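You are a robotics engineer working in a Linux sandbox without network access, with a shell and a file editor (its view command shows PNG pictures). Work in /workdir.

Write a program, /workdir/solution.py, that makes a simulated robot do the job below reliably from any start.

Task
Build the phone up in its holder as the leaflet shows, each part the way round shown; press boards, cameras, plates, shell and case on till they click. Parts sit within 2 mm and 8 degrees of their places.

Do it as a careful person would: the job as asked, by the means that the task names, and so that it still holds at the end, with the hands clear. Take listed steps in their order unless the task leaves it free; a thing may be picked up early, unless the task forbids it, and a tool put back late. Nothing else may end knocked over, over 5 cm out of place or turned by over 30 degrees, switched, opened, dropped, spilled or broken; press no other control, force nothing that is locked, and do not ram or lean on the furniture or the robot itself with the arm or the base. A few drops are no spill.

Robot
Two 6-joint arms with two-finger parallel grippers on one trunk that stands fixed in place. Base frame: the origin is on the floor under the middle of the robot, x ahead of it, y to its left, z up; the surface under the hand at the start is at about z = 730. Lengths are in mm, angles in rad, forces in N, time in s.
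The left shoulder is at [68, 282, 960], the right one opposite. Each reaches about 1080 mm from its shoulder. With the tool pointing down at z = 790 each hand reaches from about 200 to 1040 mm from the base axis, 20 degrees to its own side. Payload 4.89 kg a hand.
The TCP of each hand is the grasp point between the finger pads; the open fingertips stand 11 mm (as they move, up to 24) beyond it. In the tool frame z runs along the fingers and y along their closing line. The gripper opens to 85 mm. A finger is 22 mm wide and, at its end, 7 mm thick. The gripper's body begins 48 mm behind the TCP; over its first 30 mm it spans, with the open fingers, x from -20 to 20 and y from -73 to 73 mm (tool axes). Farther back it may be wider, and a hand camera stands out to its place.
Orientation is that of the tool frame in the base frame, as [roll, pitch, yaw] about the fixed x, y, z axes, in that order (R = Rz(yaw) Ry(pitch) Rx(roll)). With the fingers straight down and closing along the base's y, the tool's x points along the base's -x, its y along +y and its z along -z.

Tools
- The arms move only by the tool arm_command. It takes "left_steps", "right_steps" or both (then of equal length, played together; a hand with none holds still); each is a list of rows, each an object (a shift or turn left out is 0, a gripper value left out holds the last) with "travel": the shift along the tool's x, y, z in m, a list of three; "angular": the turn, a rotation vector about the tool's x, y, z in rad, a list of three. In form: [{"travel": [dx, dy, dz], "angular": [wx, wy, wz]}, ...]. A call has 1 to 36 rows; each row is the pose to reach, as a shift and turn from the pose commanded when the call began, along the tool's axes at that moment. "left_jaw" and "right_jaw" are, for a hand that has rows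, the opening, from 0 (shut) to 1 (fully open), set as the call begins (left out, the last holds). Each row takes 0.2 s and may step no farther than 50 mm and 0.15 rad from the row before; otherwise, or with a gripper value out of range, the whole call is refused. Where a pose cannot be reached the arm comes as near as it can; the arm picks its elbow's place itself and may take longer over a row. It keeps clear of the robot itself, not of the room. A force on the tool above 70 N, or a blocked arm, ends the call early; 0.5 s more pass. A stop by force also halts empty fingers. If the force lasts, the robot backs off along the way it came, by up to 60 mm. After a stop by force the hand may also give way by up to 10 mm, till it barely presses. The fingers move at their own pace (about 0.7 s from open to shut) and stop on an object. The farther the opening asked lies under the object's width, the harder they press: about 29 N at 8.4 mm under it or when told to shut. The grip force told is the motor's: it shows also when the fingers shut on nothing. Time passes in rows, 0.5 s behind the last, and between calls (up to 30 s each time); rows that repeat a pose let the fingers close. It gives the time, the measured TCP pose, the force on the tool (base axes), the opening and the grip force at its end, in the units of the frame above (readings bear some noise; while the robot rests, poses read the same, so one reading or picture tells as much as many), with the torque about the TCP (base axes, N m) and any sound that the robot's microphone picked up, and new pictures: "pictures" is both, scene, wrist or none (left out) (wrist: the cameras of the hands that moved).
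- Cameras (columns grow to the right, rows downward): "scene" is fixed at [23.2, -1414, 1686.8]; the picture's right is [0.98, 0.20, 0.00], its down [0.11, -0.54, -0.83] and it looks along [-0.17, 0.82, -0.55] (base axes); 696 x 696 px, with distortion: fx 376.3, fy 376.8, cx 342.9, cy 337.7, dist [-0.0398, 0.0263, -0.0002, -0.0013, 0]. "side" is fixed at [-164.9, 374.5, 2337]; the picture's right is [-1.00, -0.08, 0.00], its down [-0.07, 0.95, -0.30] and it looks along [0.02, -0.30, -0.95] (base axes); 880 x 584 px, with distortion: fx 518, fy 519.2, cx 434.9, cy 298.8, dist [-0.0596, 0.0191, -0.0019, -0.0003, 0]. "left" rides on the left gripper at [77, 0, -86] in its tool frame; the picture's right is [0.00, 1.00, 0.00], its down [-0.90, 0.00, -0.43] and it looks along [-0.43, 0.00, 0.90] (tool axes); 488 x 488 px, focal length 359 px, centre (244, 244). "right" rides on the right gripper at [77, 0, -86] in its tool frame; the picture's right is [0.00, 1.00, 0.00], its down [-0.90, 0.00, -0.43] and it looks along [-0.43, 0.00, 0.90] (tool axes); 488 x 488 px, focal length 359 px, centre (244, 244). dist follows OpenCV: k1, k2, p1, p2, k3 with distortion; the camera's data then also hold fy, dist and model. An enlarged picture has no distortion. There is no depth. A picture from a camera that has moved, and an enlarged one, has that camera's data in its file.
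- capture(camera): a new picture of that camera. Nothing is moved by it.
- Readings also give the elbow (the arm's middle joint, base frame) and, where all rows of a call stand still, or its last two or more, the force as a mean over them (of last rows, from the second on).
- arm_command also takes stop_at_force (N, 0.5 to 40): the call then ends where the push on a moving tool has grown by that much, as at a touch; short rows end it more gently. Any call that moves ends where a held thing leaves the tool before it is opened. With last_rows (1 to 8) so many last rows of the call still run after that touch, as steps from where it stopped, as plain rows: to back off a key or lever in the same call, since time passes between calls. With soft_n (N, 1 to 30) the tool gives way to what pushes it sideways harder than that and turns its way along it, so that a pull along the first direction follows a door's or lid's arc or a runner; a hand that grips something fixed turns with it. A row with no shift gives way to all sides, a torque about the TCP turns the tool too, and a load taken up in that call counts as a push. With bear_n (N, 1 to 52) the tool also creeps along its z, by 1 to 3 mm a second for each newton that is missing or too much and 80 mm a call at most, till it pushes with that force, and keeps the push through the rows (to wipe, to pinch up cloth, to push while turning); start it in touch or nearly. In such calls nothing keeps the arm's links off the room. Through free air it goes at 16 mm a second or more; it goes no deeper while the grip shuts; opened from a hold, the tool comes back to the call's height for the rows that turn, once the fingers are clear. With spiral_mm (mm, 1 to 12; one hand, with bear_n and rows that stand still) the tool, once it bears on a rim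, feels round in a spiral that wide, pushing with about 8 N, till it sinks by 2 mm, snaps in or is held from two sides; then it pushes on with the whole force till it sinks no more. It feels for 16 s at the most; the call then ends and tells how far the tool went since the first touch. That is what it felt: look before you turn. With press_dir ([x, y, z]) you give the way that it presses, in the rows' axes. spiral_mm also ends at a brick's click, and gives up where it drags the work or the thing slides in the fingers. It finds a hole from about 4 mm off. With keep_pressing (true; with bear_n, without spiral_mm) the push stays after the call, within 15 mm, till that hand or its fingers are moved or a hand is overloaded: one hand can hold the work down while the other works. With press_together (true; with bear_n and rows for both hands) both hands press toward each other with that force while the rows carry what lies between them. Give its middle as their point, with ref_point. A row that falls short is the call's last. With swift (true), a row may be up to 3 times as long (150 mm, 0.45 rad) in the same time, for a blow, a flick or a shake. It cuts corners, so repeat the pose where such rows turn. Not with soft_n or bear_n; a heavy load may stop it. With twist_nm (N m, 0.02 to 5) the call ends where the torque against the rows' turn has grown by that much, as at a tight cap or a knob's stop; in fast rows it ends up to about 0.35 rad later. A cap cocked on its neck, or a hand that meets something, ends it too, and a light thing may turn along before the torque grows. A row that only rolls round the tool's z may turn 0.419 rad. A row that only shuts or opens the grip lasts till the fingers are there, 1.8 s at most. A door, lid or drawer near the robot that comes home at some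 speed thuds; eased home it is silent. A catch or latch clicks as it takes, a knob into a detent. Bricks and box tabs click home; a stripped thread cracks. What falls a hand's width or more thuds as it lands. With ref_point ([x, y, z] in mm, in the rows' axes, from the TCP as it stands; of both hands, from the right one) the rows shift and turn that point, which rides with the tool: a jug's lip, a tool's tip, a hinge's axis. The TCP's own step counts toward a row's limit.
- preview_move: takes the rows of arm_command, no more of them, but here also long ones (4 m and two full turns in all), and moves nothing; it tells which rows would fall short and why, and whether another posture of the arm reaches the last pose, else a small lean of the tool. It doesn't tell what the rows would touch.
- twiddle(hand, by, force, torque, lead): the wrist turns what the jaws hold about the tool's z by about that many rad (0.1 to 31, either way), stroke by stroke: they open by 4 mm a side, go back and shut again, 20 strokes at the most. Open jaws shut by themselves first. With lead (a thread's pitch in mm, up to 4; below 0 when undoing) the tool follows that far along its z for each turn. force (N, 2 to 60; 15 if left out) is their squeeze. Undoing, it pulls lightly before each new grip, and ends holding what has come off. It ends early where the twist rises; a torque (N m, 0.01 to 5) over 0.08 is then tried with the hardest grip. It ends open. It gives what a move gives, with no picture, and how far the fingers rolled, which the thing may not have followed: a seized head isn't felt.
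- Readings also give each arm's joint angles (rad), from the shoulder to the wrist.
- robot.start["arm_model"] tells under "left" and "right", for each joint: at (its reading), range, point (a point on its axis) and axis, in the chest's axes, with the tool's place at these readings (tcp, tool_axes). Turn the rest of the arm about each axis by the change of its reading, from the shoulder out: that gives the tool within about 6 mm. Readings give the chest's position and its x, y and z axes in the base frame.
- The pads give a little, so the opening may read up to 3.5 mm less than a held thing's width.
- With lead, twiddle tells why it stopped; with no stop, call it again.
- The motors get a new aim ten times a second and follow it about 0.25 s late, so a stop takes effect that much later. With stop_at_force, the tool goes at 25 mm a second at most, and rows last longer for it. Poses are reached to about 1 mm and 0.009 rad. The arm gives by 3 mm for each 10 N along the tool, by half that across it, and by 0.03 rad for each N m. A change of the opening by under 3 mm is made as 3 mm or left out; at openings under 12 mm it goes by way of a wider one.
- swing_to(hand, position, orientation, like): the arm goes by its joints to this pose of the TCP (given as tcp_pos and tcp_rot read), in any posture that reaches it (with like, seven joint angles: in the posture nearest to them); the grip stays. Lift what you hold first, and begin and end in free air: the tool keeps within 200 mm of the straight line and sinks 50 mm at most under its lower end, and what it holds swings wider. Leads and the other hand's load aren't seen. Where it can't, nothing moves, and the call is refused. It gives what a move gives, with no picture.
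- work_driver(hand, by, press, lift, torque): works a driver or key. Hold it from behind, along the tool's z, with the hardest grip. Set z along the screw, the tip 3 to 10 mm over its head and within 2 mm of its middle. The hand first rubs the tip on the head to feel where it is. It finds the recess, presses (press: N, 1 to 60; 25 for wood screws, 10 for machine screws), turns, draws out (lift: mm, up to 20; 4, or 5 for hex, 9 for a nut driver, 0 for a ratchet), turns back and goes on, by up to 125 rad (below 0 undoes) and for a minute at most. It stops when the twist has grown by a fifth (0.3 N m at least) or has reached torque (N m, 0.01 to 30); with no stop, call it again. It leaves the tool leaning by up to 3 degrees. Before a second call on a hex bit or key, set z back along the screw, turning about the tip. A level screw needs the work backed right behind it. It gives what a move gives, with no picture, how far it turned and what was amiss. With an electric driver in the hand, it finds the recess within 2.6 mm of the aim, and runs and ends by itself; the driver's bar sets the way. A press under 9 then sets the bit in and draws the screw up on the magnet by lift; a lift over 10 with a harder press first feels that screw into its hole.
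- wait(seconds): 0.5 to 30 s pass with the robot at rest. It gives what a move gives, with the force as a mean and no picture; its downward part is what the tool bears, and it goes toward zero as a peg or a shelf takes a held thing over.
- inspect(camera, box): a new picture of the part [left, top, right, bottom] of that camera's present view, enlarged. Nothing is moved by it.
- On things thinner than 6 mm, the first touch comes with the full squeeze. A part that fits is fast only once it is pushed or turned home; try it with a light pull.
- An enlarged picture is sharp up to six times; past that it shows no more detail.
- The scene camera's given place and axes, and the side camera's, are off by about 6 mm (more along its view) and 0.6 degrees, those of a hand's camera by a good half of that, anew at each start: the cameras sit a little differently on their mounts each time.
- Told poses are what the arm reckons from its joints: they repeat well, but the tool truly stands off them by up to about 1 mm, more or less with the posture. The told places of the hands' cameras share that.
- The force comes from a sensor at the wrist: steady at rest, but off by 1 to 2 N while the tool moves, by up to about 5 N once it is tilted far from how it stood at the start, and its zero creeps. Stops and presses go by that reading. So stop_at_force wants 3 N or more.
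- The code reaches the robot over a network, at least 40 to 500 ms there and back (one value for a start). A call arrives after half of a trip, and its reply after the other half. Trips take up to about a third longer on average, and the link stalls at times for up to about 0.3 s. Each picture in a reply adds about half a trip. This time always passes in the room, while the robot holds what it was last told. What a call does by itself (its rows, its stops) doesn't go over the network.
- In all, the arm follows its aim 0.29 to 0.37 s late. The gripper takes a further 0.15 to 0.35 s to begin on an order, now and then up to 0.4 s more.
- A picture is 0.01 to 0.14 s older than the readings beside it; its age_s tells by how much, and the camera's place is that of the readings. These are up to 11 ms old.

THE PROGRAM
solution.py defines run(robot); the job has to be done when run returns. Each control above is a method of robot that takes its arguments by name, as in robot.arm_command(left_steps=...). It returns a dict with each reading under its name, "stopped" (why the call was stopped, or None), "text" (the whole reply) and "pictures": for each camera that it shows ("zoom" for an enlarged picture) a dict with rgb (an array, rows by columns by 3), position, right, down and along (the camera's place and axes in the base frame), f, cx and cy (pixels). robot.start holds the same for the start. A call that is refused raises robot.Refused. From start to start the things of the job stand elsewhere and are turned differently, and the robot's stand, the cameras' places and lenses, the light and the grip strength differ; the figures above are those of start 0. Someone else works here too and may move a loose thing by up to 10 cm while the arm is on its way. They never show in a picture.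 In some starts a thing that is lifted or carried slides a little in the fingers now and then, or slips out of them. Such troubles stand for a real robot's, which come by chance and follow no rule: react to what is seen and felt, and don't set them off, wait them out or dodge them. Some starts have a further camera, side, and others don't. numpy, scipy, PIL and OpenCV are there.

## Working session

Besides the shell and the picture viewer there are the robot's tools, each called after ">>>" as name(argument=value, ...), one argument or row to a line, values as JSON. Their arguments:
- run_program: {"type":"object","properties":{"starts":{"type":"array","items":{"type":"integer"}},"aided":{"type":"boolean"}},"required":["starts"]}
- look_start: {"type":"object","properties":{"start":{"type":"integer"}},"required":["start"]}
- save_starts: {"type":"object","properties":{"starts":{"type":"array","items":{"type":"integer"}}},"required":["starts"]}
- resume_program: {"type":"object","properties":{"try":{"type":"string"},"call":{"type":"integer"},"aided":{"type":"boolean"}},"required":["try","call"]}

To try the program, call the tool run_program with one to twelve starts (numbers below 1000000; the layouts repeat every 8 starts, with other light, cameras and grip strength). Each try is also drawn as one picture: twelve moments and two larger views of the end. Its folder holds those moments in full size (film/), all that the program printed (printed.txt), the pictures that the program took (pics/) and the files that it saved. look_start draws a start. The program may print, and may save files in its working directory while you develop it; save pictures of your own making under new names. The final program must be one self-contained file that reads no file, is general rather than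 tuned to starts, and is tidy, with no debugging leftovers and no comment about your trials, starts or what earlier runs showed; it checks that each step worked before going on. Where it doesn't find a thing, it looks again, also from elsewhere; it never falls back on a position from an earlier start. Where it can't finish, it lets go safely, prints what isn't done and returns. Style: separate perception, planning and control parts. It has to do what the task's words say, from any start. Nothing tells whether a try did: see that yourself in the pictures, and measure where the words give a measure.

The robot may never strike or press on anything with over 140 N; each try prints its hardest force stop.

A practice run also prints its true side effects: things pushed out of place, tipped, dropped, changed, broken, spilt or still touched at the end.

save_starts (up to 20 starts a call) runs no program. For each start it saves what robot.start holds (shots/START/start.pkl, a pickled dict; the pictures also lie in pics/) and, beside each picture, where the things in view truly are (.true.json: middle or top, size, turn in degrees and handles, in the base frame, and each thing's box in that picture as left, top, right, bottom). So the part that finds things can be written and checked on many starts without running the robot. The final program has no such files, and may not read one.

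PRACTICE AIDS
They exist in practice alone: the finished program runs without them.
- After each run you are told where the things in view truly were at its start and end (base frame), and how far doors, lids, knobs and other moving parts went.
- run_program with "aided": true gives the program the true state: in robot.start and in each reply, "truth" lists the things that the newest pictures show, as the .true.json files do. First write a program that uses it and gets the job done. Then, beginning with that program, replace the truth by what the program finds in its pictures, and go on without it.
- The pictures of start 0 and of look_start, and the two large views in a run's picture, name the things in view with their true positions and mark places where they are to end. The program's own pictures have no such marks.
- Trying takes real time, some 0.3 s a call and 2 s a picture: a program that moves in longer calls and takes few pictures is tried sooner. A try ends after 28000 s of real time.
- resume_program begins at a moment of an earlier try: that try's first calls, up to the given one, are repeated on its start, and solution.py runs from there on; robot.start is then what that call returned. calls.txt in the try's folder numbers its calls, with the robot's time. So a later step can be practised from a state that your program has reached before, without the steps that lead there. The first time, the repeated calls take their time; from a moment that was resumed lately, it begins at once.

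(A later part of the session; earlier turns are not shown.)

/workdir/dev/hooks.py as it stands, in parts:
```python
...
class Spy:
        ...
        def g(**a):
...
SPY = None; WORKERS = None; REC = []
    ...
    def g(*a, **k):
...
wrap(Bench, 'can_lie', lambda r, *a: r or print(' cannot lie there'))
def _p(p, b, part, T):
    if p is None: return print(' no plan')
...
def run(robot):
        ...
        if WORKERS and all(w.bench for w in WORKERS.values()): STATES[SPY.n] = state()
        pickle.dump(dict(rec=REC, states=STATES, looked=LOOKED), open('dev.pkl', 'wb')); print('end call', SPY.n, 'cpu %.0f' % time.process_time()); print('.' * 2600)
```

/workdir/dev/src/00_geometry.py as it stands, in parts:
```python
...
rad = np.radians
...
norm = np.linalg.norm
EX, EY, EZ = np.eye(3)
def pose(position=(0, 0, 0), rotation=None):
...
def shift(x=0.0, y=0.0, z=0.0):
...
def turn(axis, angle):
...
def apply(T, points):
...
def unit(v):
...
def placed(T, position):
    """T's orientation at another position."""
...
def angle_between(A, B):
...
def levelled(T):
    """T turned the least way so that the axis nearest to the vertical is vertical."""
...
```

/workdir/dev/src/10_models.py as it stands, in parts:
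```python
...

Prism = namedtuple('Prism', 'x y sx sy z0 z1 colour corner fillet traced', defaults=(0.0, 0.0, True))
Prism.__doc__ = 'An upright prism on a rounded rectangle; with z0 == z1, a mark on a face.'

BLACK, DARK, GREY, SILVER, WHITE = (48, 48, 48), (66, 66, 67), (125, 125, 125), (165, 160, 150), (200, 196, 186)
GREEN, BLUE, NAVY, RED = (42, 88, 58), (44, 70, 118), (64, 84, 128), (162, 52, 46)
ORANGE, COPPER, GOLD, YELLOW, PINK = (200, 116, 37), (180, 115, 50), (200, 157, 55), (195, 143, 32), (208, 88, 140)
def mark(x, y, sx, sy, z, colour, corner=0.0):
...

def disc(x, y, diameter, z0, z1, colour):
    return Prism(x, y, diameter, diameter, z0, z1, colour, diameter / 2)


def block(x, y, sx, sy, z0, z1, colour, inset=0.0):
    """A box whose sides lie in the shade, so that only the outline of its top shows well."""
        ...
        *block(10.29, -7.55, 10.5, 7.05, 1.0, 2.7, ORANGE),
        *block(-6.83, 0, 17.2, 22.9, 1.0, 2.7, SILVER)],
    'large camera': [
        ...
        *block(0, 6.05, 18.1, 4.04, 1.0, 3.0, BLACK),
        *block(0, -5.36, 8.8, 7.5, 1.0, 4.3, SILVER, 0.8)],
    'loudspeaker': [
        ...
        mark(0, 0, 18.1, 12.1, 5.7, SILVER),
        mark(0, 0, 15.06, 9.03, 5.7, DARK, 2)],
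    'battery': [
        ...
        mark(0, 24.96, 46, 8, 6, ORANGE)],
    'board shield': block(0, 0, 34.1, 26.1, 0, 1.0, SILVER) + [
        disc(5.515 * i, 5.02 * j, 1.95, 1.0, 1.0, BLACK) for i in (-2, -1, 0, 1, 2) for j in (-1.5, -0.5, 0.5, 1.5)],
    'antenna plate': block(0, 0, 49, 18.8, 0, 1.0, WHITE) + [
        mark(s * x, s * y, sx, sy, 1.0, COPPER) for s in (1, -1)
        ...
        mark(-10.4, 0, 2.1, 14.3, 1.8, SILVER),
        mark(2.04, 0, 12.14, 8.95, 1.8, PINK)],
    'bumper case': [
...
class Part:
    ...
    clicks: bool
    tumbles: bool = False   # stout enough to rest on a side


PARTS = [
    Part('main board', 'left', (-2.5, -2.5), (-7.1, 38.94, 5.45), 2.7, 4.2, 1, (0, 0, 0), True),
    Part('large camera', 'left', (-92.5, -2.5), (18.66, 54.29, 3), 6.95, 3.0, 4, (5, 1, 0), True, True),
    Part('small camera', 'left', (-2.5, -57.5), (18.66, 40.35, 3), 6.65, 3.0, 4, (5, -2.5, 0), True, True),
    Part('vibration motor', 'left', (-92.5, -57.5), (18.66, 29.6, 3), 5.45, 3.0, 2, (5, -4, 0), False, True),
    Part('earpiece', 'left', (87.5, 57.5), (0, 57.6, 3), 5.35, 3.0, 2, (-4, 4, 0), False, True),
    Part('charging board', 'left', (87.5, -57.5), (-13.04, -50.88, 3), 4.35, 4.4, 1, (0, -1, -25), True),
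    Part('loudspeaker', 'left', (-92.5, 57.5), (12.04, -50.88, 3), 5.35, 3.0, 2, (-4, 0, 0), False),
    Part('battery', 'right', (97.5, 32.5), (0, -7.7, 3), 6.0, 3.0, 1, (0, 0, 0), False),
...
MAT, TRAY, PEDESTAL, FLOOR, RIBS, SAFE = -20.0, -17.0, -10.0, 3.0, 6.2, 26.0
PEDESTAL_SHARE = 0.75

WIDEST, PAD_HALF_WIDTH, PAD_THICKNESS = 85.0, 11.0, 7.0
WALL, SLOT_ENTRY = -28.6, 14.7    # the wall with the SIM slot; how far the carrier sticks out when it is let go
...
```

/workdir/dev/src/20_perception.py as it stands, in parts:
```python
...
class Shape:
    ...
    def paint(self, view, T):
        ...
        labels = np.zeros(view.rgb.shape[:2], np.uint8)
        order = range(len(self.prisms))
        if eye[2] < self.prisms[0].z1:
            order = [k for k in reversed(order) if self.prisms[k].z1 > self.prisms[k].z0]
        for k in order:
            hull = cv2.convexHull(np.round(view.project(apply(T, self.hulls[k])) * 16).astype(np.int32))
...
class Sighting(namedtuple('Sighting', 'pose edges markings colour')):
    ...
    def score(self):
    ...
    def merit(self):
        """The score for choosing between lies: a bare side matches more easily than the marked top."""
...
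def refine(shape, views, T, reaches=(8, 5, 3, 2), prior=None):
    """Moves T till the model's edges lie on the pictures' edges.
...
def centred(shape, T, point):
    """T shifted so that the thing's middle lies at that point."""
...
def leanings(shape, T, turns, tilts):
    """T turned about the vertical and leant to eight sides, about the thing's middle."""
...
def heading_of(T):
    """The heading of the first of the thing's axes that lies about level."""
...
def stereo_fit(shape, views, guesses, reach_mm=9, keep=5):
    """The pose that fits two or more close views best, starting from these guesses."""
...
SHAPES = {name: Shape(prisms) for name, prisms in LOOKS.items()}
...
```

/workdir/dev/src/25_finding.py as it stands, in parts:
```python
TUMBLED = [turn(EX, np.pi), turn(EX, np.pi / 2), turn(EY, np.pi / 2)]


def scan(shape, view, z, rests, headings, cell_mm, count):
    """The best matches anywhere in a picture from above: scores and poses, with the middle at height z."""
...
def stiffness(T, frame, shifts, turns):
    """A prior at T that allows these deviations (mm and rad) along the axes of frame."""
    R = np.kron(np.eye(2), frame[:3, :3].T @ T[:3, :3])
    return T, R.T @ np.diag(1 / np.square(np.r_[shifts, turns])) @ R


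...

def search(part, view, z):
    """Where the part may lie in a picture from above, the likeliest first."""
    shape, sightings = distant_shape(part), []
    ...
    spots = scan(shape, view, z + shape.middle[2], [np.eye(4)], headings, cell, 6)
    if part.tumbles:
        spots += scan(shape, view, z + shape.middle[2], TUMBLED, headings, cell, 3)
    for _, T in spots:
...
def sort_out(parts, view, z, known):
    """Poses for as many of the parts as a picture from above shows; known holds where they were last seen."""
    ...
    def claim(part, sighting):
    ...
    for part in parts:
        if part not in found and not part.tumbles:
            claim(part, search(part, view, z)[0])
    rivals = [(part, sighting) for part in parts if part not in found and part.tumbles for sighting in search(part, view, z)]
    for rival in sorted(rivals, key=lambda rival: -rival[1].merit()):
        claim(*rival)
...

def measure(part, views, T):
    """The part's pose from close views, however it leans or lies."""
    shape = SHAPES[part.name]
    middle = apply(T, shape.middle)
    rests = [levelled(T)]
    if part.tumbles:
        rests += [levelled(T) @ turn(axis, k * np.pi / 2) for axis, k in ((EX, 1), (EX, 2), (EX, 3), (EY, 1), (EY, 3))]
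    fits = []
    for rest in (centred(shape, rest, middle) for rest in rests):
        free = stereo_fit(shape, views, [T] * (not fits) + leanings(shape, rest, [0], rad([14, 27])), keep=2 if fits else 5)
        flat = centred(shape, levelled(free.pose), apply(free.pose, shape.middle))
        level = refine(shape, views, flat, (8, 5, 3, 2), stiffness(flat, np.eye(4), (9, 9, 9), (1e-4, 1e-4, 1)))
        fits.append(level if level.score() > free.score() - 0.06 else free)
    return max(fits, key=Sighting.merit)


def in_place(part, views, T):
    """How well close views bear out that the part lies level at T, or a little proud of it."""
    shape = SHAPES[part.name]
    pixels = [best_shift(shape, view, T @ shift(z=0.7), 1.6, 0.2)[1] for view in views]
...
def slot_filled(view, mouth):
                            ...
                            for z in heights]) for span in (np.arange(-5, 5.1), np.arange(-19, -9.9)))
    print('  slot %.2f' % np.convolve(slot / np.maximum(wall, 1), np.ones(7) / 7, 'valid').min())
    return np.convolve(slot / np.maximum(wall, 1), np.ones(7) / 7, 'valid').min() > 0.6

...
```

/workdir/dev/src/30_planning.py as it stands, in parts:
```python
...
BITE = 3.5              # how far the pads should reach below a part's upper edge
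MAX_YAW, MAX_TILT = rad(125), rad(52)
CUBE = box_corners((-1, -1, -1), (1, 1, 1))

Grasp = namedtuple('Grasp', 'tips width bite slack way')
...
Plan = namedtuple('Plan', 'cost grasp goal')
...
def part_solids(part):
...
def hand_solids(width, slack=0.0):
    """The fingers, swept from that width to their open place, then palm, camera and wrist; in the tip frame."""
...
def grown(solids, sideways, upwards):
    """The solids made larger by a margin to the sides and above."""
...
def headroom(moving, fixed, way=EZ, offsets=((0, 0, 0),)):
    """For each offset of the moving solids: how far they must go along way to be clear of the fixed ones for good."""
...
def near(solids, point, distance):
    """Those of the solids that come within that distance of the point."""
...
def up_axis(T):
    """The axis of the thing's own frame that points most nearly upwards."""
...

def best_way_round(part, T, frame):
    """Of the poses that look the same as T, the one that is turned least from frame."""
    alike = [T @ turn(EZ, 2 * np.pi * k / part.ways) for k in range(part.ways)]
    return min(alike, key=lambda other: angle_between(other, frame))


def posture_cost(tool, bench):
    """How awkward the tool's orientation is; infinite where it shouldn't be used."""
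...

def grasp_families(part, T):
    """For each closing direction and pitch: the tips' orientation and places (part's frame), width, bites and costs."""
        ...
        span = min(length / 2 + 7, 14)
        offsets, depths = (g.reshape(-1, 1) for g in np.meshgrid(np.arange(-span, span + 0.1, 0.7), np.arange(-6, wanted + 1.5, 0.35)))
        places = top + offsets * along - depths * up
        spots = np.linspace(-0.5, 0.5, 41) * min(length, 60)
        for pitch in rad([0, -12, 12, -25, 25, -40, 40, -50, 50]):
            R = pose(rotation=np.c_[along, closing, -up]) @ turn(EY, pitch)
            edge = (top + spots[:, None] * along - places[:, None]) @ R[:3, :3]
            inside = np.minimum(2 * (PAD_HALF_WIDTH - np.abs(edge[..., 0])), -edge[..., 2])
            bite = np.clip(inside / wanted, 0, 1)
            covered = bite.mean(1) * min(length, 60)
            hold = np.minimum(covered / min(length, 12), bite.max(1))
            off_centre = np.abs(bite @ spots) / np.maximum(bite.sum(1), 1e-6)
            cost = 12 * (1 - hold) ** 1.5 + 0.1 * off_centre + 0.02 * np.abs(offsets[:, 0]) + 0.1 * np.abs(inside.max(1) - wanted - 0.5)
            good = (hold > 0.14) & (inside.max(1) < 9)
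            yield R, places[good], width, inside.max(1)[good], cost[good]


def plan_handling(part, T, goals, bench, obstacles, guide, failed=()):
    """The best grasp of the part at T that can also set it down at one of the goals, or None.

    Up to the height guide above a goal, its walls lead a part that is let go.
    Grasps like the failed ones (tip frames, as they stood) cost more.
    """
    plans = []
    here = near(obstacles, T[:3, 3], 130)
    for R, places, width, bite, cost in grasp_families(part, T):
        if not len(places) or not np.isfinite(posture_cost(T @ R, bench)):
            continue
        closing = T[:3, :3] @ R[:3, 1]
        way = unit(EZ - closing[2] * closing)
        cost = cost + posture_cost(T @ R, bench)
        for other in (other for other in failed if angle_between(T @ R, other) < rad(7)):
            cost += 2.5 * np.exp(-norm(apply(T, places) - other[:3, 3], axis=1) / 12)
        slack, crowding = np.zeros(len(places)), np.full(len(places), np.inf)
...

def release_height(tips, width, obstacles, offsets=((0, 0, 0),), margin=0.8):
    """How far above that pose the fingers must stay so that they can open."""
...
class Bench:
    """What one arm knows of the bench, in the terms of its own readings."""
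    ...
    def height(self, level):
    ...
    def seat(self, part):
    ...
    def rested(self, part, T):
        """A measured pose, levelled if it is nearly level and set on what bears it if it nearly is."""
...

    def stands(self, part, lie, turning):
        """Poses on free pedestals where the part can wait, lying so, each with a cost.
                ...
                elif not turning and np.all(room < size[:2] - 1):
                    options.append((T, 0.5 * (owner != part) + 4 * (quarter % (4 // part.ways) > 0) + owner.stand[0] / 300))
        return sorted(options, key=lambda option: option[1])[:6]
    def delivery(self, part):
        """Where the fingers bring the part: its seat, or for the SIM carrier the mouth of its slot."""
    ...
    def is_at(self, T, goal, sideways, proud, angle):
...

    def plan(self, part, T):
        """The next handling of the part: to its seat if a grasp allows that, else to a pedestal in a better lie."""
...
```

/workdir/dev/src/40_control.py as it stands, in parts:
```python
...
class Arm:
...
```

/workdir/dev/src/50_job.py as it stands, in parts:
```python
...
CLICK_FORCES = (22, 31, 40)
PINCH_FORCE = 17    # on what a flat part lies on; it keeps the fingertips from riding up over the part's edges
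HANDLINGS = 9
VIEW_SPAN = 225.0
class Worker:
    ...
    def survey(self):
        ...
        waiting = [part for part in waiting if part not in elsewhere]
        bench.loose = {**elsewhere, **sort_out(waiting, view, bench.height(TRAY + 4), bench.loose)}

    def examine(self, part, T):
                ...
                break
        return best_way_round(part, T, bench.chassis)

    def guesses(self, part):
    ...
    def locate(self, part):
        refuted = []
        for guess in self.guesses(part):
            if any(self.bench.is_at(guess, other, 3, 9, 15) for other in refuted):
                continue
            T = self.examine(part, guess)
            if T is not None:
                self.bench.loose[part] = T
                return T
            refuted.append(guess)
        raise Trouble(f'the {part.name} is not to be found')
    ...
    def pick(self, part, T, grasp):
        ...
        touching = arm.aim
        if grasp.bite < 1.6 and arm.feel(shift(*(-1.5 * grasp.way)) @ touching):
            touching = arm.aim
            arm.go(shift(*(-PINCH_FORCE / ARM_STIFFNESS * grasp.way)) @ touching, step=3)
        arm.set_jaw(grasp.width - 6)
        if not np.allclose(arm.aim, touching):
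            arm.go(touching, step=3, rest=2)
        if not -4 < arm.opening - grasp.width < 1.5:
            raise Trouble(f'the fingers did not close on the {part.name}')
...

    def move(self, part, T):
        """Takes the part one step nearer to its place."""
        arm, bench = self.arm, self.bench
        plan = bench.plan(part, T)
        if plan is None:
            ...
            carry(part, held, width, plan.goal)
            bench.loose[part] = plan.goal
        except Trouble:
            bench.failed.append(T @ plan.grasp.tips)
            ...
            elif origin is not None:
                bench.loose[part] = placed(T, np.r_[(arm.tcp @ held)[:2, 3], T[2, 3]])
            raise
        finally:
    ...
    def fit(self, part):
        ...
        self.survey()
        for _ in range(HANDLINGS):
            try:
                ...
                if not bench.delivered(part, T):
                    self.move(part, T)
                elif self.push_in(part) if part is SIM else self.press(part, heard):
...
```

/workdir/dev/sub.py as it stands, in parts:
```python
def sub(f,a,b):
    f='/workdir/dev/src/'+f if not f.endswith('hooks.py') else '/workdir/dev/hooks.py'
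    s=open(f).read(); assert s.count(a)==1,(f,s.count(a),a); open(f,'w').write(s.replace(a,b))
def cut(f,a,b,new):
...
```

View /workdir/pics/a.png

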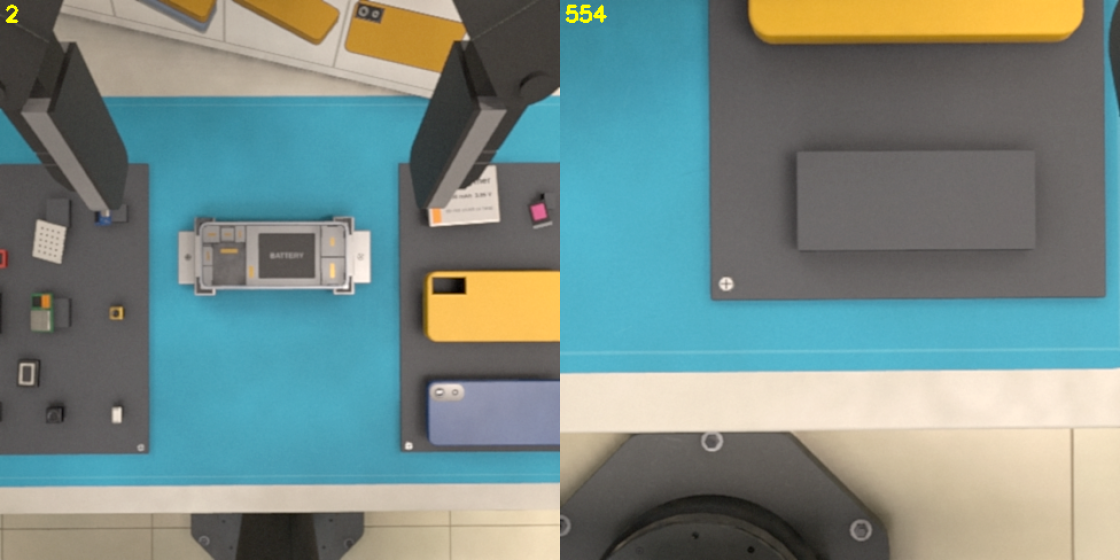

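```bash
cd /workdir/dev && cp -r src src_023 && python - <<'EOF'
from sub import *
# ---- models
sub(M,"""Prism = namedtuple('Prism', 'x y sx sy z0 z1 colour corner fillet traced', defaults=(0.0, 0.0, True))
Prism.__doc__ = 'An upright prism on a rounded rectangle; with z0 == z1, a mark on a face.'""",
"""Prism = namedtuple('Prism', 'x y sx sy z0 z1 colour corner fillet traced below', defaults=(0.0, 0.0, True, False))
Prism.__doc__ = 'An upright prism on a rounded rectangle; with z0 == z1, a mark on a top face or on the one below.'""")
sub(M,"""def disc(""","""def underside(x, y, sx, sy, colour):
    return Prism(x, y, sx, sy, 0.0, 0.0, colour, below=True)


def disc(""")
sub(M,"""        *block(-6.83, 0, 17.2, 22.9, 1.0, 2.7, SILVER)],""","""        *block(-6.83, 0, 17.2, 22.9, 1.0, 2.7, SILVER),
        underside(0, 0, 34.2, 26.2, GREEN)],""")
sub(M,"""        *block(0, -5.36, 8.8, 7.5, 1.0, 4.3, SILVER, 0.8)],""","""        *block(0, -5.36, 8.8, 7.5, 1.0, 4.3, SILVER, 0.8),
        underside(0, 0, 22.1, 18.8, BLUE)],""")
sub(M,"""        mark(0, 0, 15.06, 9.03, 5.7, DARK, 2)],""","""        mark(0, 0, 15.06, 9.03, 5.7, DARK, 2),
        underside(0, 0, 24.4, 18.4, BLACK)],""")
sub(M,"""block(0, 0, 34.1, 26.1, 0, 1.0, SILVER) + [""","""block(0, 0, 34.1, 26.1, 0, 1.0, SILVER) + [underside(0, 0, 34.1, 26.1, SILVER)] + [""")
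sub(M,"""block(0, 0, 49, 18.8, 0, 1.0, WHITE) + [""","""block(0, 0, 49, 18.8, 0, 1.0, WHITE) + [underside(0, 0, 49, 18.8, WHITE)] + [""")
sub(M,"""        mark(2.04, 0, 12.14, 8.95, 1.8, PINK)],""","""        mark(2.04, 0, 12.14, 8.95, 1.8, PINK),
        underside(0, 0, 22.9, 14.3, DARK),
        underside(-10.4, 0, 2.1, 14.3, SILVER)],""")
sub(M,"""    tumbles: bool = False   # stout enough to rest on a side
""","""    tumbles: bool = False   # stout enough to rest on a side
""")
sub(M,"""3.0, 2, (-4, 0, 0), False),""","""3.0, 2, (-4, 0, 0), False, True),""")
sub(M,"""PEDESTAL_SHARE = 0.75
""","""PEDESTAL_SHARE = 0.75
CLEARING = (-135.0, 0.0)    # the middle of the free stretch of mat in front of the holder
""")
# ---- perception
sub(P,"""        order = range(len(self.prisms))
        if eye[2] < self.prisms[0].z1:
            order = [k for k in reversed(order) if self.prisms[k].z1 > self.prisms[k].z0]
""","""        order = [k for k, p in enumerate(self.prisms) if not p.below]
        if eye[2] < self.prisms[0].z1:
            order = [k for k in reversed(order) if self.prisms[k].z1 > self.prisms[k].z0]
            order += [k for k, p in enumerate(self.prisms) if p.below and eye[2] < 0]
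""")
sub(F,"""TUMBLED = [turn(EX, np.pi), turn(EX, np.pi / 2), turn(EY, np.pi / 2)]

""","""def overturned(part):
    \"\"\"The other lies in which a part may come to rest; the large ones don't fall far enough to turn over.\"\"\"
    lies = ((EX, 2), (EX, 1), (EY, 1), (EX, 3), (EY, 3)) if part.tumbles else ((EX, 2),) * (SHAPES[part.name].radius < 30)
    return [turn(axis, quarters * np.pi / 2) for axis, quarters in lies]

""".replace("* (SHAPES[part.name].radius < 30)","* int(SHAPES[part.name].radius < 30)"))
sub(F,"""def search(part, view, z):
    \"\"\"Where the part may lie in a picture from above, the likeliest first.\"\"\"""","""def search(part, view, z, any_lie=True):
    \"\"\"Where the part may lie in a picture from above, the likeliest first.\"\"\"""")
sub(F,"""    if part.tumbles:
        spots += scan(shape, view, z + shape.middle[2], TUMBLED, headings, cell, 3)""","""    if any_lie and overturned(part):
        spots += scan(shape, view, z + shape.middle[2], overturned(part)[:3], headings, cell, 4)""")
sub(F,"""        if part not in found and not part.tumbles:
            claim(part, search(part, view, z)[0])
    rivals = [(part, sighting) for part in parts if part not in found and part.tumbles for sighting in search(part, view, z)]
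""","""        if part not in found and SHAPES[part.name].radius > 12:
            claim(part, search(part, view, z, any_lie=False)[0])
    rivals = [(part, sighting) for part in parts if part not in found for sighting in search(part, view, z)]
""")
cut(F,"def measure(","def in_place(",'''def measure(part, views, T):
    """The part's pose from close views, however it leans or lies; where lies look alike, the one nearest to T."""
    shape = SHAPES[part.name]
    middle = apply(T, shape.middle)
    best = None
    for lie in [np.eye(4)] + overturned(part):
        rest = centred(shape, levelled(T) @ lie, middle)
        free = stereo_fit(shape, views, [T] * (not best) + leanings(shape, rest, [0], rad([14, 27])), keep=2 if best else 5)
        flat = centred(shape, levelled(free.pose), apply(free.pose, shape.middle))
        level = refine(shape, views, flat, (8, 5, 3, 2), stiffness(flat, np.eye(4), (9, 9, 9), (1e-4, 1e-4, 1)))
        fit = level if level.score() > free.score() - 0.06 else free
        if best is None or fit.merit() > best.merit() + 0.03:
            best = fit
        if best.merit() > 1.15:
            break
    return best


''')
sub(F,"""    print('  slot %.2f' % np.convolve(slot / np.maximum(wall, 1), np.ones(7) / 7, 'valid').min())
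""","")
# ---- planning
sub(PL,"MAX_YAW, MAX_TILT = rad(125), rad(52)\n","""SHALLOW = 2.2           # at less than this they hold a part only with a corner, and not when they stand upright
MAX_YAW, MAX_TILT = rad(125), rad(56)
TIPPING = rad(75)       # a flat part that is let go at this tilt falls on its underside
""")
cut(PL,"def best_way_round(","def posture_cost(",'''def best_way_round(part, T, frame):
    """Of the poses that look the same as T, the one that is turned least from frame, or is rolled about its x."""
    alike = [T @ turn(EZ, 2 * np.pi * k / part.ways) for k in range(part.ways)]
    return max(alike, key=lambda other: other[:3, 0] @ frame[:3, 0] + 0.5 * other[:3, 1] @ frame[:3, 1])


''')
cut(PL,"        offsets, depths = (g.reshape","def plan_handling(",'''        spots = np.linspace(-0.5, 0.5, 41) * min(length, 60)
        for pitch in rad([0, -12, 12, -20, 20, -25, 25, -40, 40, -50, 50, -55, 55]):
            R = pose(rotation=np.c_[along, closing, -up]) @ turn(EY, pitch)
            if not np.isfinite(posture_cost(T @ R, bench)):
                continue
            corner = -PAD_HALF_WIDTH * np.sign(pitch) * R[:3, 0]
            offsets, depths = (g.ravel() for g in np.meshgrid(np.arange(-span, span + 0.1, 0.7),
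                                                              np.arange(0.5, wanted + 1.5 - corner @ up, 0.35)))
            places = top + np.outer(offsets, along) - np.outer(depths + corner @ up, up)
            edge = (top + spots[:, None] * along - places[:, None]) @ R[:3, :3]
            inside = np.minimum(2 * (PAD_HALF_WIDTH - np.abs(edge[..., 0])), -edge[..., 2])
            bite, share = inside.max(1), np.clip(inside / wanted, 0, 1)
            hold = np.minimum(share.mean(1) * min(length, 60) / min(length, 12), share.max(1))
            off_centre = np.abs(share @ spots) / np.maximum(share.sum(1), 1e-6)
            pinch = depths < SHALLOW
            bite[pinch], off_centre[pinch] = depths[pinch], np.abs(offsets + corner @ along)[pinch]
            hold[pinch] = (0.15 + 0.03 * depths[pinch]) * (off_centre[pinch] < length / 2 - 1.5) * (abs(pitch) > rad(15))
            cost = 12 * (1 - hold) ** 1.5 + 0.1 * off_centre + 0.02 * np.abs(offsets) + 0.1 * np.abs(bite - wanted - 0.5)
            good = (hold > 0.14) & (bite < 9)
            if good.any():
                yield R, places[good], width, bite[good], cost[good] + posture_cost(T @ R, bench)


''')
sub(PL,"def grasp_families(part, T):","def grasp_families(part, T, bench):")
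sub(PL,"""in grasp_families(part, T):
        if not len(places) or not np.isfinite(posture_cost(T @ R, bench)):
            continue
""","""in grasp_families(part, T, bench):
""")
sub(PL,"""        cost = cost + posture_cost(T @ R, bench)
""","")
sub(PL,"cost += 2.5 * np.exp(","cost += 1.5 * np.exp(")
sub(PL,"4 * (quarter % (4 // part.ways) > 0)","4 * (quarter > 0)")
cut(PL,"    def plan(self, part, T):",None,'''    def clearings(self, part, lies):
        """Poses on the free mat with the part in one of these lies, each with a cost."""
        shape, options = SHAPES[part.name], []
        for lie in lies:
            for quarter in range(4):
                T = centred(shape, turn(EZ, quarter * np.pi / 2) @ lie, np.r_[CLEARING, 0])
                options.append((self.chassis @ shift(z=MAT - apply(T, shape.corners)[:, 2].min()) @ T, 0))
        return options

    def plan(self, part, T, haste=0.0):
        """The next handling of the part: to its seat if a grasp allows that, else aside into a better lie.

        With more haste, a poorer grasp is good enough to go straight to the seat.
        """
        obstacles = self.obstacles(part)

        def onward(start):
            return plan_handling(part, start, [(self.delivery(part), 0)], self.chassis, obstacles, part.guide, self.failed)

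        def aside(goals, fall=0):
            fresh = [(goal, cost) for goal, cost in goals if not self.is_at(T, goal, 3, 2, 10)]
            return plan_handling(part, T, fresh, self.chassis, obstacles, fall, self.failed)

        up, same = up_axis(T), pose(rotation=np.round((turn(EZ, -heading_of(levelled(T))) @ levelled(T))[:3, :3]))
        if up[2] < 0 and not part.tumbles:
            tipped = [turn(axis, sign * TIPPING) for axis in (EX, EY) for sign in (1, -1)]
            return aside(self.clearings(part, tipped), 6) or aside(self.clearings(part, [same]))
        direct, stands = onward(T), self.stands(part, np.eye(4), False)[:4]
        later = [(goal, cost, onward(goal)) for goal, cost in stands]
        least = min((plan.cost for _, _, plan in later if plan), default=np.inf)
        if direct and direct.cost < least + 1.2 + haste:
            return direct
        plan = aside([(goal, cost + plan.cost - least) for goal, cost, plan in later if plan])
        if plan or direct:
            return plan if plan and not (direct and direct.cost < least + 0.4 * plan.cost) else direct
        plan = aside(self.stands(part, turn(EX, np.pi / 2), True)) if up[2] < 0 else None
        return plan or aside(self.stands(part, same, up[2] < 1)) or aside(self.clearings(part, [same]))


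''')
# ---- job
sub(J,"""PINCH_FORCE = 17    # on what a flat part lies on; it keeps the fingertips from riding up over the part's edges
HANDLINGS = 9""","""PINCH_FORCE = 7     # on what a flat part lies on; it keeps the fingertips from riding up over the part's edges
HANDLINGS = 18""")
sub(J,"""        if grasp.bite < 1.6 and arm.feel(""","""        if grasp.bite < SHALLOW and arm.feel(""")
sub(J,"""        arm.set_jaw(grasp.width - 6)
        if not np.allclose(arm.aim, touching):
            arm.go(touching, step=3, rest=2)
""","""        arm.set_jaw(grasp.width - 1.5)
        arm.go(touching, step=3, rest=3, jaw=grasp.width - 6)
""")
sub(J,"""        bench.loose = {**elsewhere, **sort_out(waiting, view, bench.height(TRAY + 4), bench.loose)}
""","""        found = sort_out(waiting, view, bench.height(TRAY + 4), bench.loose)
        found = {part: best_way_round(part, T, bench.loose.get(part, bench.chassis)) for part, T in found.items()}
        bench.loose = {**elsewhere, **found}
""")
sub(J,"""        return best_way_round(part, T, bench.chassis)
""","""        return T
""")
sub(J,"""        refuted = []
        for guess in self.guesses(part):
            if any(self.bench.is_at(guess, other, 3, 9, 15) for other in refuted):
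                continue
            T = self.examine(part, guess)
            if T is not None:
                self.bench.loose[part] = T
                return T
""","""        bench, refuted = self.bench, []
        last = bench.loose.get(part, bench.chassis)
        for guess in self.guesses(part):
            if any(bench.is_at(guess, other, 3, 9, 15) for other in refuted):
                continue
            T = self.examine(part, guess)
            if T is not None:
                bench.loose[part] = best_way_round(part, T, last)
                return bench.loose[part]
""")
sub(J,"""    def move(self, part, T):
        \"\"\"Takes the part one step nearer to its place.\"\"\"
        arm, bench = self.arm, self.bench
        plan = bench.plan(part, T)""","""    def move(self, part, T, haste):
        \"\"\"Takes the part one step nearer to its place.\"\"\"
        arm, bench = self.arm, self.bench
        plan = bench.plan(part, T, haste)""")
sub(J,"""            bench.loose[part] = plan.goal
""","""            bench.loose[part], bench.failed = plan.goal, []
""")
sub(J,"""                bench.loose[part] = placed(T, np.r_[(arm.tcp @ held)[:2, 3], T[2, 3]])
""","""                bench.loose[part] = bench.fallen(part, arm.tcp @ held)
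""")
sub(J,"""        for _ in range(HANDLINGS):""","""        for count in range(HANDLINGS):""")
sub(J,"self.move(part, T)","self.move(part, T, 0.6 * count)")
sub(PL,"""    def stands(self, part, lie, turning):""","""    def fallen(self, part, T):
        \"\"\"Where a part that is lost at T is likeliest to lie.\"\"\"
        T = centred(SHAPES[part.name], levelled(T), apply(T, SHAPES[part.name].middle))
        return shift(z=headroom(T @ part_solids(part), self.obstacles(part))[0]) @ T

    def stands(self, part, lie, turning):""")
sub('hooks.py',"def _p(p, b, part, T):","def _p(p, b, part, T, *_):")
EOF
python t_plan.py > /tmp/plan_new.txt; cut -c1-130 /tmp/plan_new.txt | head -70
```

```text
Still running in the background as job /tmp/bash_jobs.1000/9fa53283f4fd (pid 6678).
```

```bash
cat /tmp/plan_new.txt | cut -c1-130 | head -20; ps aux --sort=-%cpu | head -4 | cut -c1-150; nproc; uptime
```

```text
USER       PID %CPU %MEM    VSZ   RSS TTY      STAT START   TIME COMMAND
root      4679  0.3  0.0      0     0 ?        I    12:51   0:25 [kdamond.0]
root         1  0.3  0.3  66756 14264 ?        S<Ll 09:22   1:10 /process_api --firecracker-init --addr 0.0.0.0:2024 --max-ws-buffer-size 32768 --bloc
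2
 14:45:59 up  5:23,  0 users,  load average: 1.05, 0.90, 0.61
```

```bash
kill -- -$(cat /tmp/bash_jobs.1000/9fa53283f4fd/pid); cd /workdir/dev && cat > t_prof.py <<'EOF'
from t_plan import *
import cProfile,pstats
s=8; b=Bench('left',cal[s,'l'][1],[]); b.tray=b.chassis@shift(-47.5,197.5,TRAY); b.loose={p:b.rested(p,fits[s,p.name]) for p in PARTS if p.side=='left'}
pr=cProfile.Profile(); pr.enable()
for part in PARTS[:2]:
    t0=time.time(); T=best_way_round(part,b.loose[part],b.chassis); p=b.plan(part,T); print(desc(b,part,T,p),time.time()-t0)
pr.disable(); pstats.Stats(pr).sort_stats('tottime').print_stats(4)
EOF
timeout 200 python t_prof.py | cut -c1-150
```

```text
cost  3.1 w 26.2 slack 2.5 at [ 0.   0.  -1.9] pick yaw    0 lean  0 -> [-7. 39.  5.] [0 0 1] yaw   -0 lean  0 drop 4.3 9.181842803955078
cost  1.4 w 13.5 slack 2.5 at [4.7 0.  2.3] pick yaw    0 lean  0 -> [19. 54.  3.] [0 0 1] yaw   -0 lean  0 drop 2.5 5.865221261978149
         592398 function calls (592380 primitive calls) in 15.047 seconds

   Ordered by: internal time
   List reduced from 223 to 4 due to restriction <4>

   ncalls  tottime  percall  cumtime  percall filename:lineno(function)
     1510    9.466    0.006   13.309    0.009 /workdir/dev/src/30_planning.py:67(headroom)
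    18840    3.462    0.000    3.462    0.000 {method 'reduce' of 'numpy.ufunc' objects}
      400    0.553    0.001    0.865    0.002 /workdir/dev/src/30_planning.py:106(grasp_families)
       10    0.280    0.028   14.991    1.499 /workdir/dev/src/30_planning.py:141(plan_handling)
```

```bash
cd /workdir/dev && python - <<'EOF'
from sub import *
cut(PL,"    plans = []\n","def release_height(",'''    best = Plan(np.inf, None, None)
    here = near(obstacles, T[:3, 3], 130)
    for R, places, width, bite, cost in sorted(grasp_families(part, T, bench), key=lambda family: family[-1].min()):
        ends = sorted(((goal, extra + posture_cost(goal @ R, bench)) for goal, extra in goals), key=lambda end: end[1])
        for other in (other for other in failed if angle_between(T @ R, other) < rad(7)):
            cost += 1.5 * np.exp(-norm(apply(T, places) - other[:3, 3], axis=1) / 12)
        if not ends or cost.min() + ends[0][1] >= best.cost:
            continue
        closing = T[:3, :3] @ R[:3, 1]
        way = unit(EZ - closing[2] * closing)
        slack, crowding = np.zeros(len(places)), np.full(len(places), np.inf)
        left = np.flatnonzero(cost + ends[0][1] < best.cost)
        for play, margin, penalty in ((1.2, 0.4, 3.0), (1.7, 0.8, 1.2), (2.5, 1.3, 0.0)):
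            hand = T @ R @ hand_solids(width, play)
            left = left[headroom(hand, grown(here, margin, 0.15 + margin / 4), way, places[left] @ T[:3, :3].T) <= 0]
            slack[left], crowding[left] = play, penalty
        for goal, extra in ends:
            left = np.flatnonzero(cost + crowding + extra < best.cost)
            if not len(left):
                break
            drop = release_height(goal @ R, width, obstacles, places[left] @ goal[:3, :3].T)
            total = (cost + crowding)[left] + extra + 0.5 * drop + 1.5 * np.maximum(drop - guide, 0)
            total[drop > guide + (3 if guide else 0.6)] = np.inf
            if total.min() < best.cost:
                k = left[total.argmin()]
                best = Plan(total.min(), Grasp(placed(R, places[k]), width, bite[k], slack[k], way), goal)
    return best if best.grasp else None


''')
EOF
timeout 200 python t_prof.py | head -2 | cut -c1-150; timeout 500 python -u t_plan.py > /tmp/plan_new.txt; sed 's/  */ /g; s/\[0 0 1\] //; s/slack/s/' /tmp/plan_new.txt | cut -c1-120 | head -75
```

```text
cost  3.1 w 26.2 slack 2.5 at [ 0.   0.  -1.9] pick yaw    0 lean  0 -> [-7. 39.  5.] [0 0 1] yaw   -0 lean  0 drop 4.3 2.0052595138549805
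cost  1.4 w 13.5 slack 2.5 at [4.7 0.  2.3] pick yaw    0 lean  0 -> [19. 54.  3.] [0 0 1] yaw   -0 lean  0 drop 2.5 0.6994812488555908
0 main boar t 0 cost 3.1 w 26.2 s 2.5 at [ 0. 0. -1.9] pick yaw 0 lean 0 -> [-7. 39. 5.] yaw -0 lean 0 drop 4.3 2.0s
0 large cam t 0 cost 1.4 w 13.5 s 2.5 at [4.7 0. 2.3] pick yaw 0 lean 0 -> [19. 54. 3.] yaw -0 lean 0 drop 2.5 0.7s
0 small cam t 0 cost 5.2 w 10.1 s 2.5 at [ 0. -5.4 3.9] pick yaw 90 lean 12 -> [19. 40. 3.] yaw 90 lean 12 drop 3.4 2.1s
0 vibration t 0 cost 5.6 w 7.1 s 2.5 at [4.7 0. 2.5] pick yaw 0 lean 0 -> [19. 30. 3.] yaw -0 lean 0 drop 4.6 1.4s
0 earpiece t 0 cost 3.2 w 7.2 s 2.5 at [-6.3 0. 2.4] pick yaw -7 lean 0 -> [-0. 58. 3.] yaw -0 lean 0 drop 3.1 1.2s
0 charging t 22 cost 3.0 w 22.1 s 2.5 at [ 0. 5.6 -0.3] pick yaw 88 lean 2 -> [-140. 195. -10.] yaw 90 lean 20 drop 0.0 
0 charging t 0 cost 9.1 w 18.8 s 2.5 at [10.5 0. -2.3] pick yaw -0 lean 0 -> [-13. -51. 3.] yaw -0 lean 0 drop 7.1 3.1s
0 loudspeak t 0 cost 2.3 w 18.8 s 2.5 at [-9.1 0. 1.8] pick yaw -2 lean 0 -> [ 12. -51. 3.] yaw -0 lean 0 drop 3.0 1.0s
0 battery t 0 cost 1.9 w 50.5 s 2.5 at [ 0. -0. 2.4] pick yaw -90 lean 0 -> [ 0. -8. 3.] yaw -90 lean 0 drop 2.4 0.6s
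0 board shi t 18 cost 0.9 w 26.1 s 2.5 at [-2.8 0. -1.4] pick yaw -4 lean 7 -> [-140. 255. -10.] yaw -0 lean 12 drop 0.0
0 board shi t 0 cost 3.8 w 26.1 s 2.5 at [ 0. 0. -1.9] pick yaw -0 lean 0 -> [-7. 39. 9.] yaw -0 lean 0 drop 2.2 1.7s
0 antenna p t 0 cost 3.8 w 18.8 s 2.5 at [ 0. 0. -1.9] pick yaw -0 lean 0 -> [ -0. -51. 9.] yaw -0 lean 0 drop 2.2 1.3s
0 rear shel t 0 cost 0.7 w 57.2 s 2.5 at [0. 0. 1.9] pick yaw 90 lean 0 -> [ 0. -0. 6.] yaw 90 lean 0 drop 0.0 0.3s
0 SIM carri t 0 cost 3.3 w 14.3 s 2.5 at [-8.4 0. -1.7] pick yaw 0 lean 12 -> [-32. 39. 3.] yaw 0 lean 12 drop 0.4 0.8s
0 bumper ca t 0 cost 0.6 w 61.0 s 2.5 at [0. 0. 3.1] pick yaw 84 lean 0 -> [0. 0. 3.] yaw 90 lean 0 drop 0.0 0.5s
1 main boar t 24 cost 1.5 w 34.2 s 2.5 at [ 0. 2.8 -1.4] pick yaw -89 lean 12 -> [-50. 195. -10.] yaw -90 lean 12 drop 0
1 main boar t 0 cost 3.1 w 26.2 s 2.5 at [ 0. 0. -1.9] pick yaw 0 lean 0 -> [-7. 39. 5.] yaw 0 lean 0 drop 4.3 1.4s
1 charging t 23 cost 1.9 w 22.1 s 2.5 at [ 0. -2.8 -2.1] pick yaw -90 lean 11 -> [-140. 255. -10.] yaw -90 lean 12 drop 
1 charging t 0 cost 9.1 w 18.8 s 2.5 at [10.5 0. -2.3] pick yaw 0 lean 0 -> [-13. -51. 3.] yaw 0 lean 0 drop 7.1 3.2s
1 board shi t 15 cost 0.9 w 26.1 s 2.5 at [-2.8 0. -1.1] pick yaw -15 lean 3 -> [-140. 255. -10.] yaw 0 lean 12 drop 0.0
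1 board shi t 0 cost 3.8 w 26.1 s 2.5 at [ 0. 0. -1.9] pick yaw 0 lean 0 -> [-7. 39. 9.] yaw 0 lean 0 drop 2.2 1.9s
1 SIM carri t 34 cost 7.6 w 22.9 s 2.5 at [ 0. -7. 0.8] pick yaw -75 lean 46 -> [ 50. -250. -10.] yaw -90 lean 12 drop 0
1 SIM carri t 0 cost 3.3 w 14.3 s 2.5 at [-8.4 0. -1.7] pick yaw 0 lean 12 -> [-32. 39. 3.] yaw 0 lean 12 drop 0.4 0.8s
2 main boar t 17 cost 0.6 w 26.2 s 2.5 at [ 2.8 0. -1.4] pick yaw 6 lean 5 -> [-50. 195. -10.] yaw 0 lean 12 drop 0.0 1.
2 main boar t 0 cost 3.1 w 26.2 s 2.5 at [ 0. 0. -1.9] pick yaw 0 lean 0 -> [-7. 39. 5.] yaw 0 lean 0 drop 4.3 1.8s
2 charging t 0 cost 9.1 w 18.8 s 2.5 at [10.5 0. -2.3] pick yaw 0 lean 0 -> [-13. -51. 3.] yaw 0 lean 0 drop 7.1 3.6s
2 board shi t 0 cost 3.8 w 26.1 s 2.5 at [ 0. 0. -1.9] pick yaw 0 lean 0 -> [-7. 39. 9.] yaw 0 lean 0 drop 2.2 1.7s
2 SIM carri t 29 cost 4.0 w 22.9 s 1.7 at [ 0. -4.2 -2. ] pick yaw -104 lean 17 -> [ 50. -250. -10.] yaw -90 lean 12 dro
2 SIM carri t 0 cost 3.3 w 14.3 s 2.5 at [-8.4 0. -1.7] pick yaw 0 lean 12 -> [-32. 39. 3.] yaw 0 lean 12 drop 0.4 0.7s
3 charging t 0 cost 13.3 w 18.8 s 2.5 at [10.5 0. 4.3] pick yaw -3 lean 20 -> [-13. -51. 3.] yaw 0 lean 20 drop 4.3 3.0s
3 loudspeak t 0 cost 0.5 w 24.8 s 2.5 at [ 0. -2.8 1.4] pick yaw 90 lean 0 -> [-140. 255. -10.] yaw 90 lean 0 drop 0.0 0
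3 loudspeak t 0 cost 2.3 w 18.8 s 2.5 at [-9.1 0. 1.8] pick yaw 0 lean 0 -> [ 12. -51. 3.] yaw 0 lean 0 drop 3.0 0.9s
3 board shi t 28 cost 1.9 w 34.1 s 2.5 at [ 0. 2.1 -1.4] pick yaw -87 lean 17 -> [-140. 255. -10.] yaw -90 lean 12 drop 
3 board shi t 0 cost 3.8 w 26.1 s 2.5 at [ 0. 0. -1.9] pick yaw 0 lean 0 -> [-7. 39. 9.] yaw 0 lean 0 drop 2.2 1.6s
3 SIM carri t 30 cost 2.8 w 22.9 s 2.5 at [ 0. -4.2 -2. ] pick yaw -99 lean 18 -> [ 50. -250. -10.] yaw -90 lean 12 drop
3 SIM carri t 0 cost 3.3 w 14.3 s 2.5 at [-8.4 0. -1.7] pick yaw -0 lean 12 -> [-32. 39. 3.] yaw -0 lean 12 drop 0.4 0.7
4 loudspeak t 0 cost -0.3 w 18.8 s 2.5 at [0. 0. 1.4] pick yaw -3 lean 0 -> [-140. 255. -10.] yaw 0 lean 0 drop 0.0 0.9s
4 loudspeak t 0 cost 2.3 w 18.8 s 2.5 at [-9.1 0. 1.8] pick yaw 0 lean 0 -> [ 12. -51. 3.] yaw 0 lean 0 drop 3.0 0.8s
4 board shi t 19 cost 1.5 w 34.1 s 2.5 at [ 0. 2.8 -1.4] pick yaw -79 lean 7 -> [-140. 255. -10.] yaw -90 lean 12 drop 0
4 board shi t 0 cost 3.8 w 26.1 s 2.5 at [ 0. 0. -1.9] pick yaw 0 lean 0 -> [-7. 39. 9.] yaw 0 lean 0 drop 2.2 1.6s
4 antenna p t 18 cost 2.2 w 49.0 s 2.5 at [ 0. 3.5 -1.8] pick yaw 81 lean 7 -> [-50. 255. -10.] yaw 90 lean 12 drop 0.0 
4 antenna p t 0 cost 3.8 w 18.8 s 2.5 at [ 0. 0. -1.9] pick yaw 0 lean 0 -> [ 0. -51. 9.] yaw 0 lean 0 drop 2.2 1.3s
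4 SIM carri t 28 cost 4.5 w 14.3 s 1.2 at [-2.1 0. -0.6] pick yaw 5 lean 16 -> [ 50. -250. -10.] yaw -0 lean 12 drop 0.0
4 SIM carri t 0 cost 3.3 w 14.3 s 2.5 at [-8.4 0. -1.7] pick yaw -0 lean 12 -> [-32. 39. 3.] yaw -0 lean 12 drop 0.4 0.8
5 main boar t 20 cost 1.4 w 34.2 s 2.5 at [ 0. -2.8 -1.4] pick yaw 89 lean 8 -> [-50. 195. -10.] yaw 90 lean 12 drop 0.0
5 main boar t 0 cost 3.1 w 26.2 s 2.5 at [ 0. 0. -1.9] pick yaw -0 lean 0 -> [-7. 39. 5.] yaw -0 lean 0 drop 4.3 1.5s
5 earpiece t 20 cost 1.1 w 7.2 s 2.5 at [-4.2 0. 2.6] pick yaw 29 lean 8 -> [-140. 140. -10.] yaw -0 lean 12 drop 0.0 1.
5 earpiece t 0 cost 3.2 w 7.2 s 2.5 at [-6.3 0. 2.4] pick yaw -0 lean 0 -> [ 0. 58. 3.] yaw -0 lean 0 drop 3.1 1.1s
5 board shi t 21 cost 1.6 w 34.1 s 2.5 at [ 0. -3.5 -1.1] pick yaw 87 lean 9 -> [-140. 255. -10.] yaw 90 lean 12 drop 0.
5 board shi t 0 cost 3.8 w 26.1 s 2.5 at [ 0. 0. -1.9] pick yaw -0 lean 0 -> [-7. 39. 9.] yaw -0 lean 0 drop 2.2 1.6s
6 earpiece t180 cost 8.3 w 15.2 s 2.5 at [ 0. -4.1 -4.3] pick yaw -89 lean 55 -> [-143. 195. -6.] [0 1 0] yaw -0 lean 35
6 earpiece t 90 cost 5.1 w 15.2 s 2.5 at [ 0. -1.1 0.5] pick yaw -0 lean 50 -> [-140. 140. -10.] yaw -90 lean 40 drop 0.
6 earpiece t 0 cost 3.2 w 7.2 s 2.5 at [-6.3 0. 2.4] pick yaw 0 lean 0 -> [-0. 58. 3.] yaw 0 lean 0 drop 3.1 1.1s
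6 loudspeak t 0 cost 0.5 w 24.8 s 2.5 at [ 0. -3.5 1.4] pick yaw 89 lean 0 -> [-140. 255. -10.] yaw 90 lean 0 drop 0.0 1
6 loudspeak t 0 cost 2.3 w 18.8 s 2.5 at [-9.1 0. 1.8] pick yaw 0 lean 0 -> [ 12. -51. 3.] yaw 0 lean 0 drop 3.0 0.9s
6 SIM carri t 0 cost 10.8 w 14.3 s 2.5 at [-11.2 0. 4.4] pick yaw -5 lean 20 -> [-32. 39. 3.] yaw -0 lean 20 drop 0.0 0.
7 earpiece t 0 cost 0.4 w 7.2 s 2.5 at [2.8 0. 1.3] pick yaw -29 lean 0 -> [-140. 140. -10.] yaw -0 lean 0 drop 0.0 1.1s
7 earpiece t 0 cost 3.2 w 7.2 s 2.5 at [-6.3 0. 2.4] pick yaw -0 lean 0 -> [-0. 58. 3.] yaw -0 lean 0 drop 3.1 1.3s
7 board shi t 0 cost 0.8 w 34.1 s 2.5 at [ 0. 0. -3.] pick yaw 93 lean 0 -> [-140. 255. -10.] yaw 90 lean 0 drop 0.0 2.1
7 board shi t 0 cost 3.8 w 26.1 s 2.5 at [ 0. 0. -1.9] pick yaw -0 lean 0 -> [-7. 39. 9.] yaw -0 lean 0 drop 2.2 1.8s
```

```bash
cd /workdir/dev && python - <<'EOF'
from sub import *
sub(PL,"""        if direct and direct.cost < least + 1.2 + haste:
            return direct
        plan = aside([(goal, cost + plan.cost - least) for goal, cost, plan in later if plan])
        if plan or direct:
            return plan if plan and not (direct and direct.cost < least + 0.4 * plan.cost) else direct
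""","""        excess = direct.cost - least if direct and direct.grasp.bite >= SHALLOW else np.inf
        if excess < 1.2 + haste:
            return direct
        plan = aside([(goal, cost + plan.cost - least) for goal, cost, plan in later if plan])
        if plan or direct:
            return plan if plan and excess > 0.4 * plan.cost else direct
""")
EOF
cat > stress.py <<'EOF'
import random
FLIP, DROP, ONLY = (), 0.0, None
RND = None
def rnd():
    global RND
    RND = RND or random.Random(int(SPY.start['left_tcp_pos'][0] * 10) + globals().get('SEED', 0)); return RND
def flip(w, part):
    b = w.bench; w.survey()
    for _ in range(4):
        T = w.locate(part); O = b.obstacles(part)
        plan = plan_handling(part, T, b.clearings(part, [turn(a, s * (np.pi - TIPPING)) for a in (EX, EY) for s in (1, -1)]), b.chassis, O, 6)
        done = plan is not None
        plan = plan or plan_handling(part, T, b.clearings(part, [np.eye(4)]), b.chassis, O, 6)
        _p(plan, b, part, T)
        if plan is None: return
        try:
            held = w.pick(part, T, plan.grasp); w.arm.go(shift(z=6) @ w.arm.aim, step=2, rest=0); w.set_down(part, held, plan.grasp.width, plan.goal)
            b.loose[part] = b.chassis @ shift(*CLEARING, MAT) if done else plan.goal
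        except Trouble as t: print('flip:', t); done = False
        w.let_go(plan.grasp.width)
        if done: return print('-- flipped')
_fit2 = Worker.fit
COUNT = {}
def fit2(w, part):
    global PART
    PART = None
    try:
        if part.name in FLIP: print('== flip', part.name); flip(w, part)
        PART = part; _fit2(w, part)
    except Trouble as t:
        print('GAVE UP', t); w.fitted.append(part); w.bench.loose.pop(part, None); w.withdraw()
Worker.fit = fit2
PART = None
_play = Arm.play
def play(arm, poses, jaw=None, **o):
    if PART and len(arm.load) and len(poses) > 9 and not o and not COUNT.get(PART) and (ONLY is None or PART.name in ONLY) and norm(poses[-1][:2, 3] - arm.aim[:2, 3]) > 30 and rnd().random() < DROP:
        COUNT[PART] = 1; k = rnd().randint(1, len(poses) - 5); width = arm.opening
        if _play(arm, poses[:k]):
            _play(arm, poses[k:k + 3], width + 6); _play(arm, [arm.aim] * 3, width - 6); arm.stopped = 'injected drop'
            print('  DROP at', apply(inv(WORKERS[arm.side].bench.chassis) @ arm.tcp, arm.load.mean(0)).round())
        return False
    return _play(arm, poses, jaw, **o)
Arm.play = play
EOF
cat > sum.sh <<'EOF'
#!/bin/bash
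# sum.sh run : one line per start
for d in /workdir/runs/$1_start*; do echo -n "${d##*_start}: "; awk '/^== /{printf "|%s ",substr($2,1,4)} /^ plan/{printf "p"} /no plan/{printf "N"} /SLID/{printf "S"} /  DROP/{printf "D"} / nudge/{printf "n"} /left the tool/&&/^  #/&&!/T: tcp/{printf "L"} /^Trying/{printf "!"} /  touch /{if($2>2.2||$2<-0.6)printf "(%.1f)",$2} /  press /{if($4>0)printf "*"; else printf "."} /pushed/{printf ">%.0f",$2} /GAVE UP/{printf " GAVEUP "} /Trouble:|Error|Not done/{printf "\n   %s",$0} /^end call/{printf " [%s,%s]",$3,$5}' $d/printed.txt; echo; done
EOF
sed -i "s/print('.' \* 2600)/print('.' * 2600)/" hooks.py
python build.py hooks.py stress.py "FLIP=('main board','charging board','loudspeaker','board shield','antenna plate','SIM carrier')" && python -c "import ast;ast.parse(open('/workdir/solution.py').read())"
```

```text
(no output)
```

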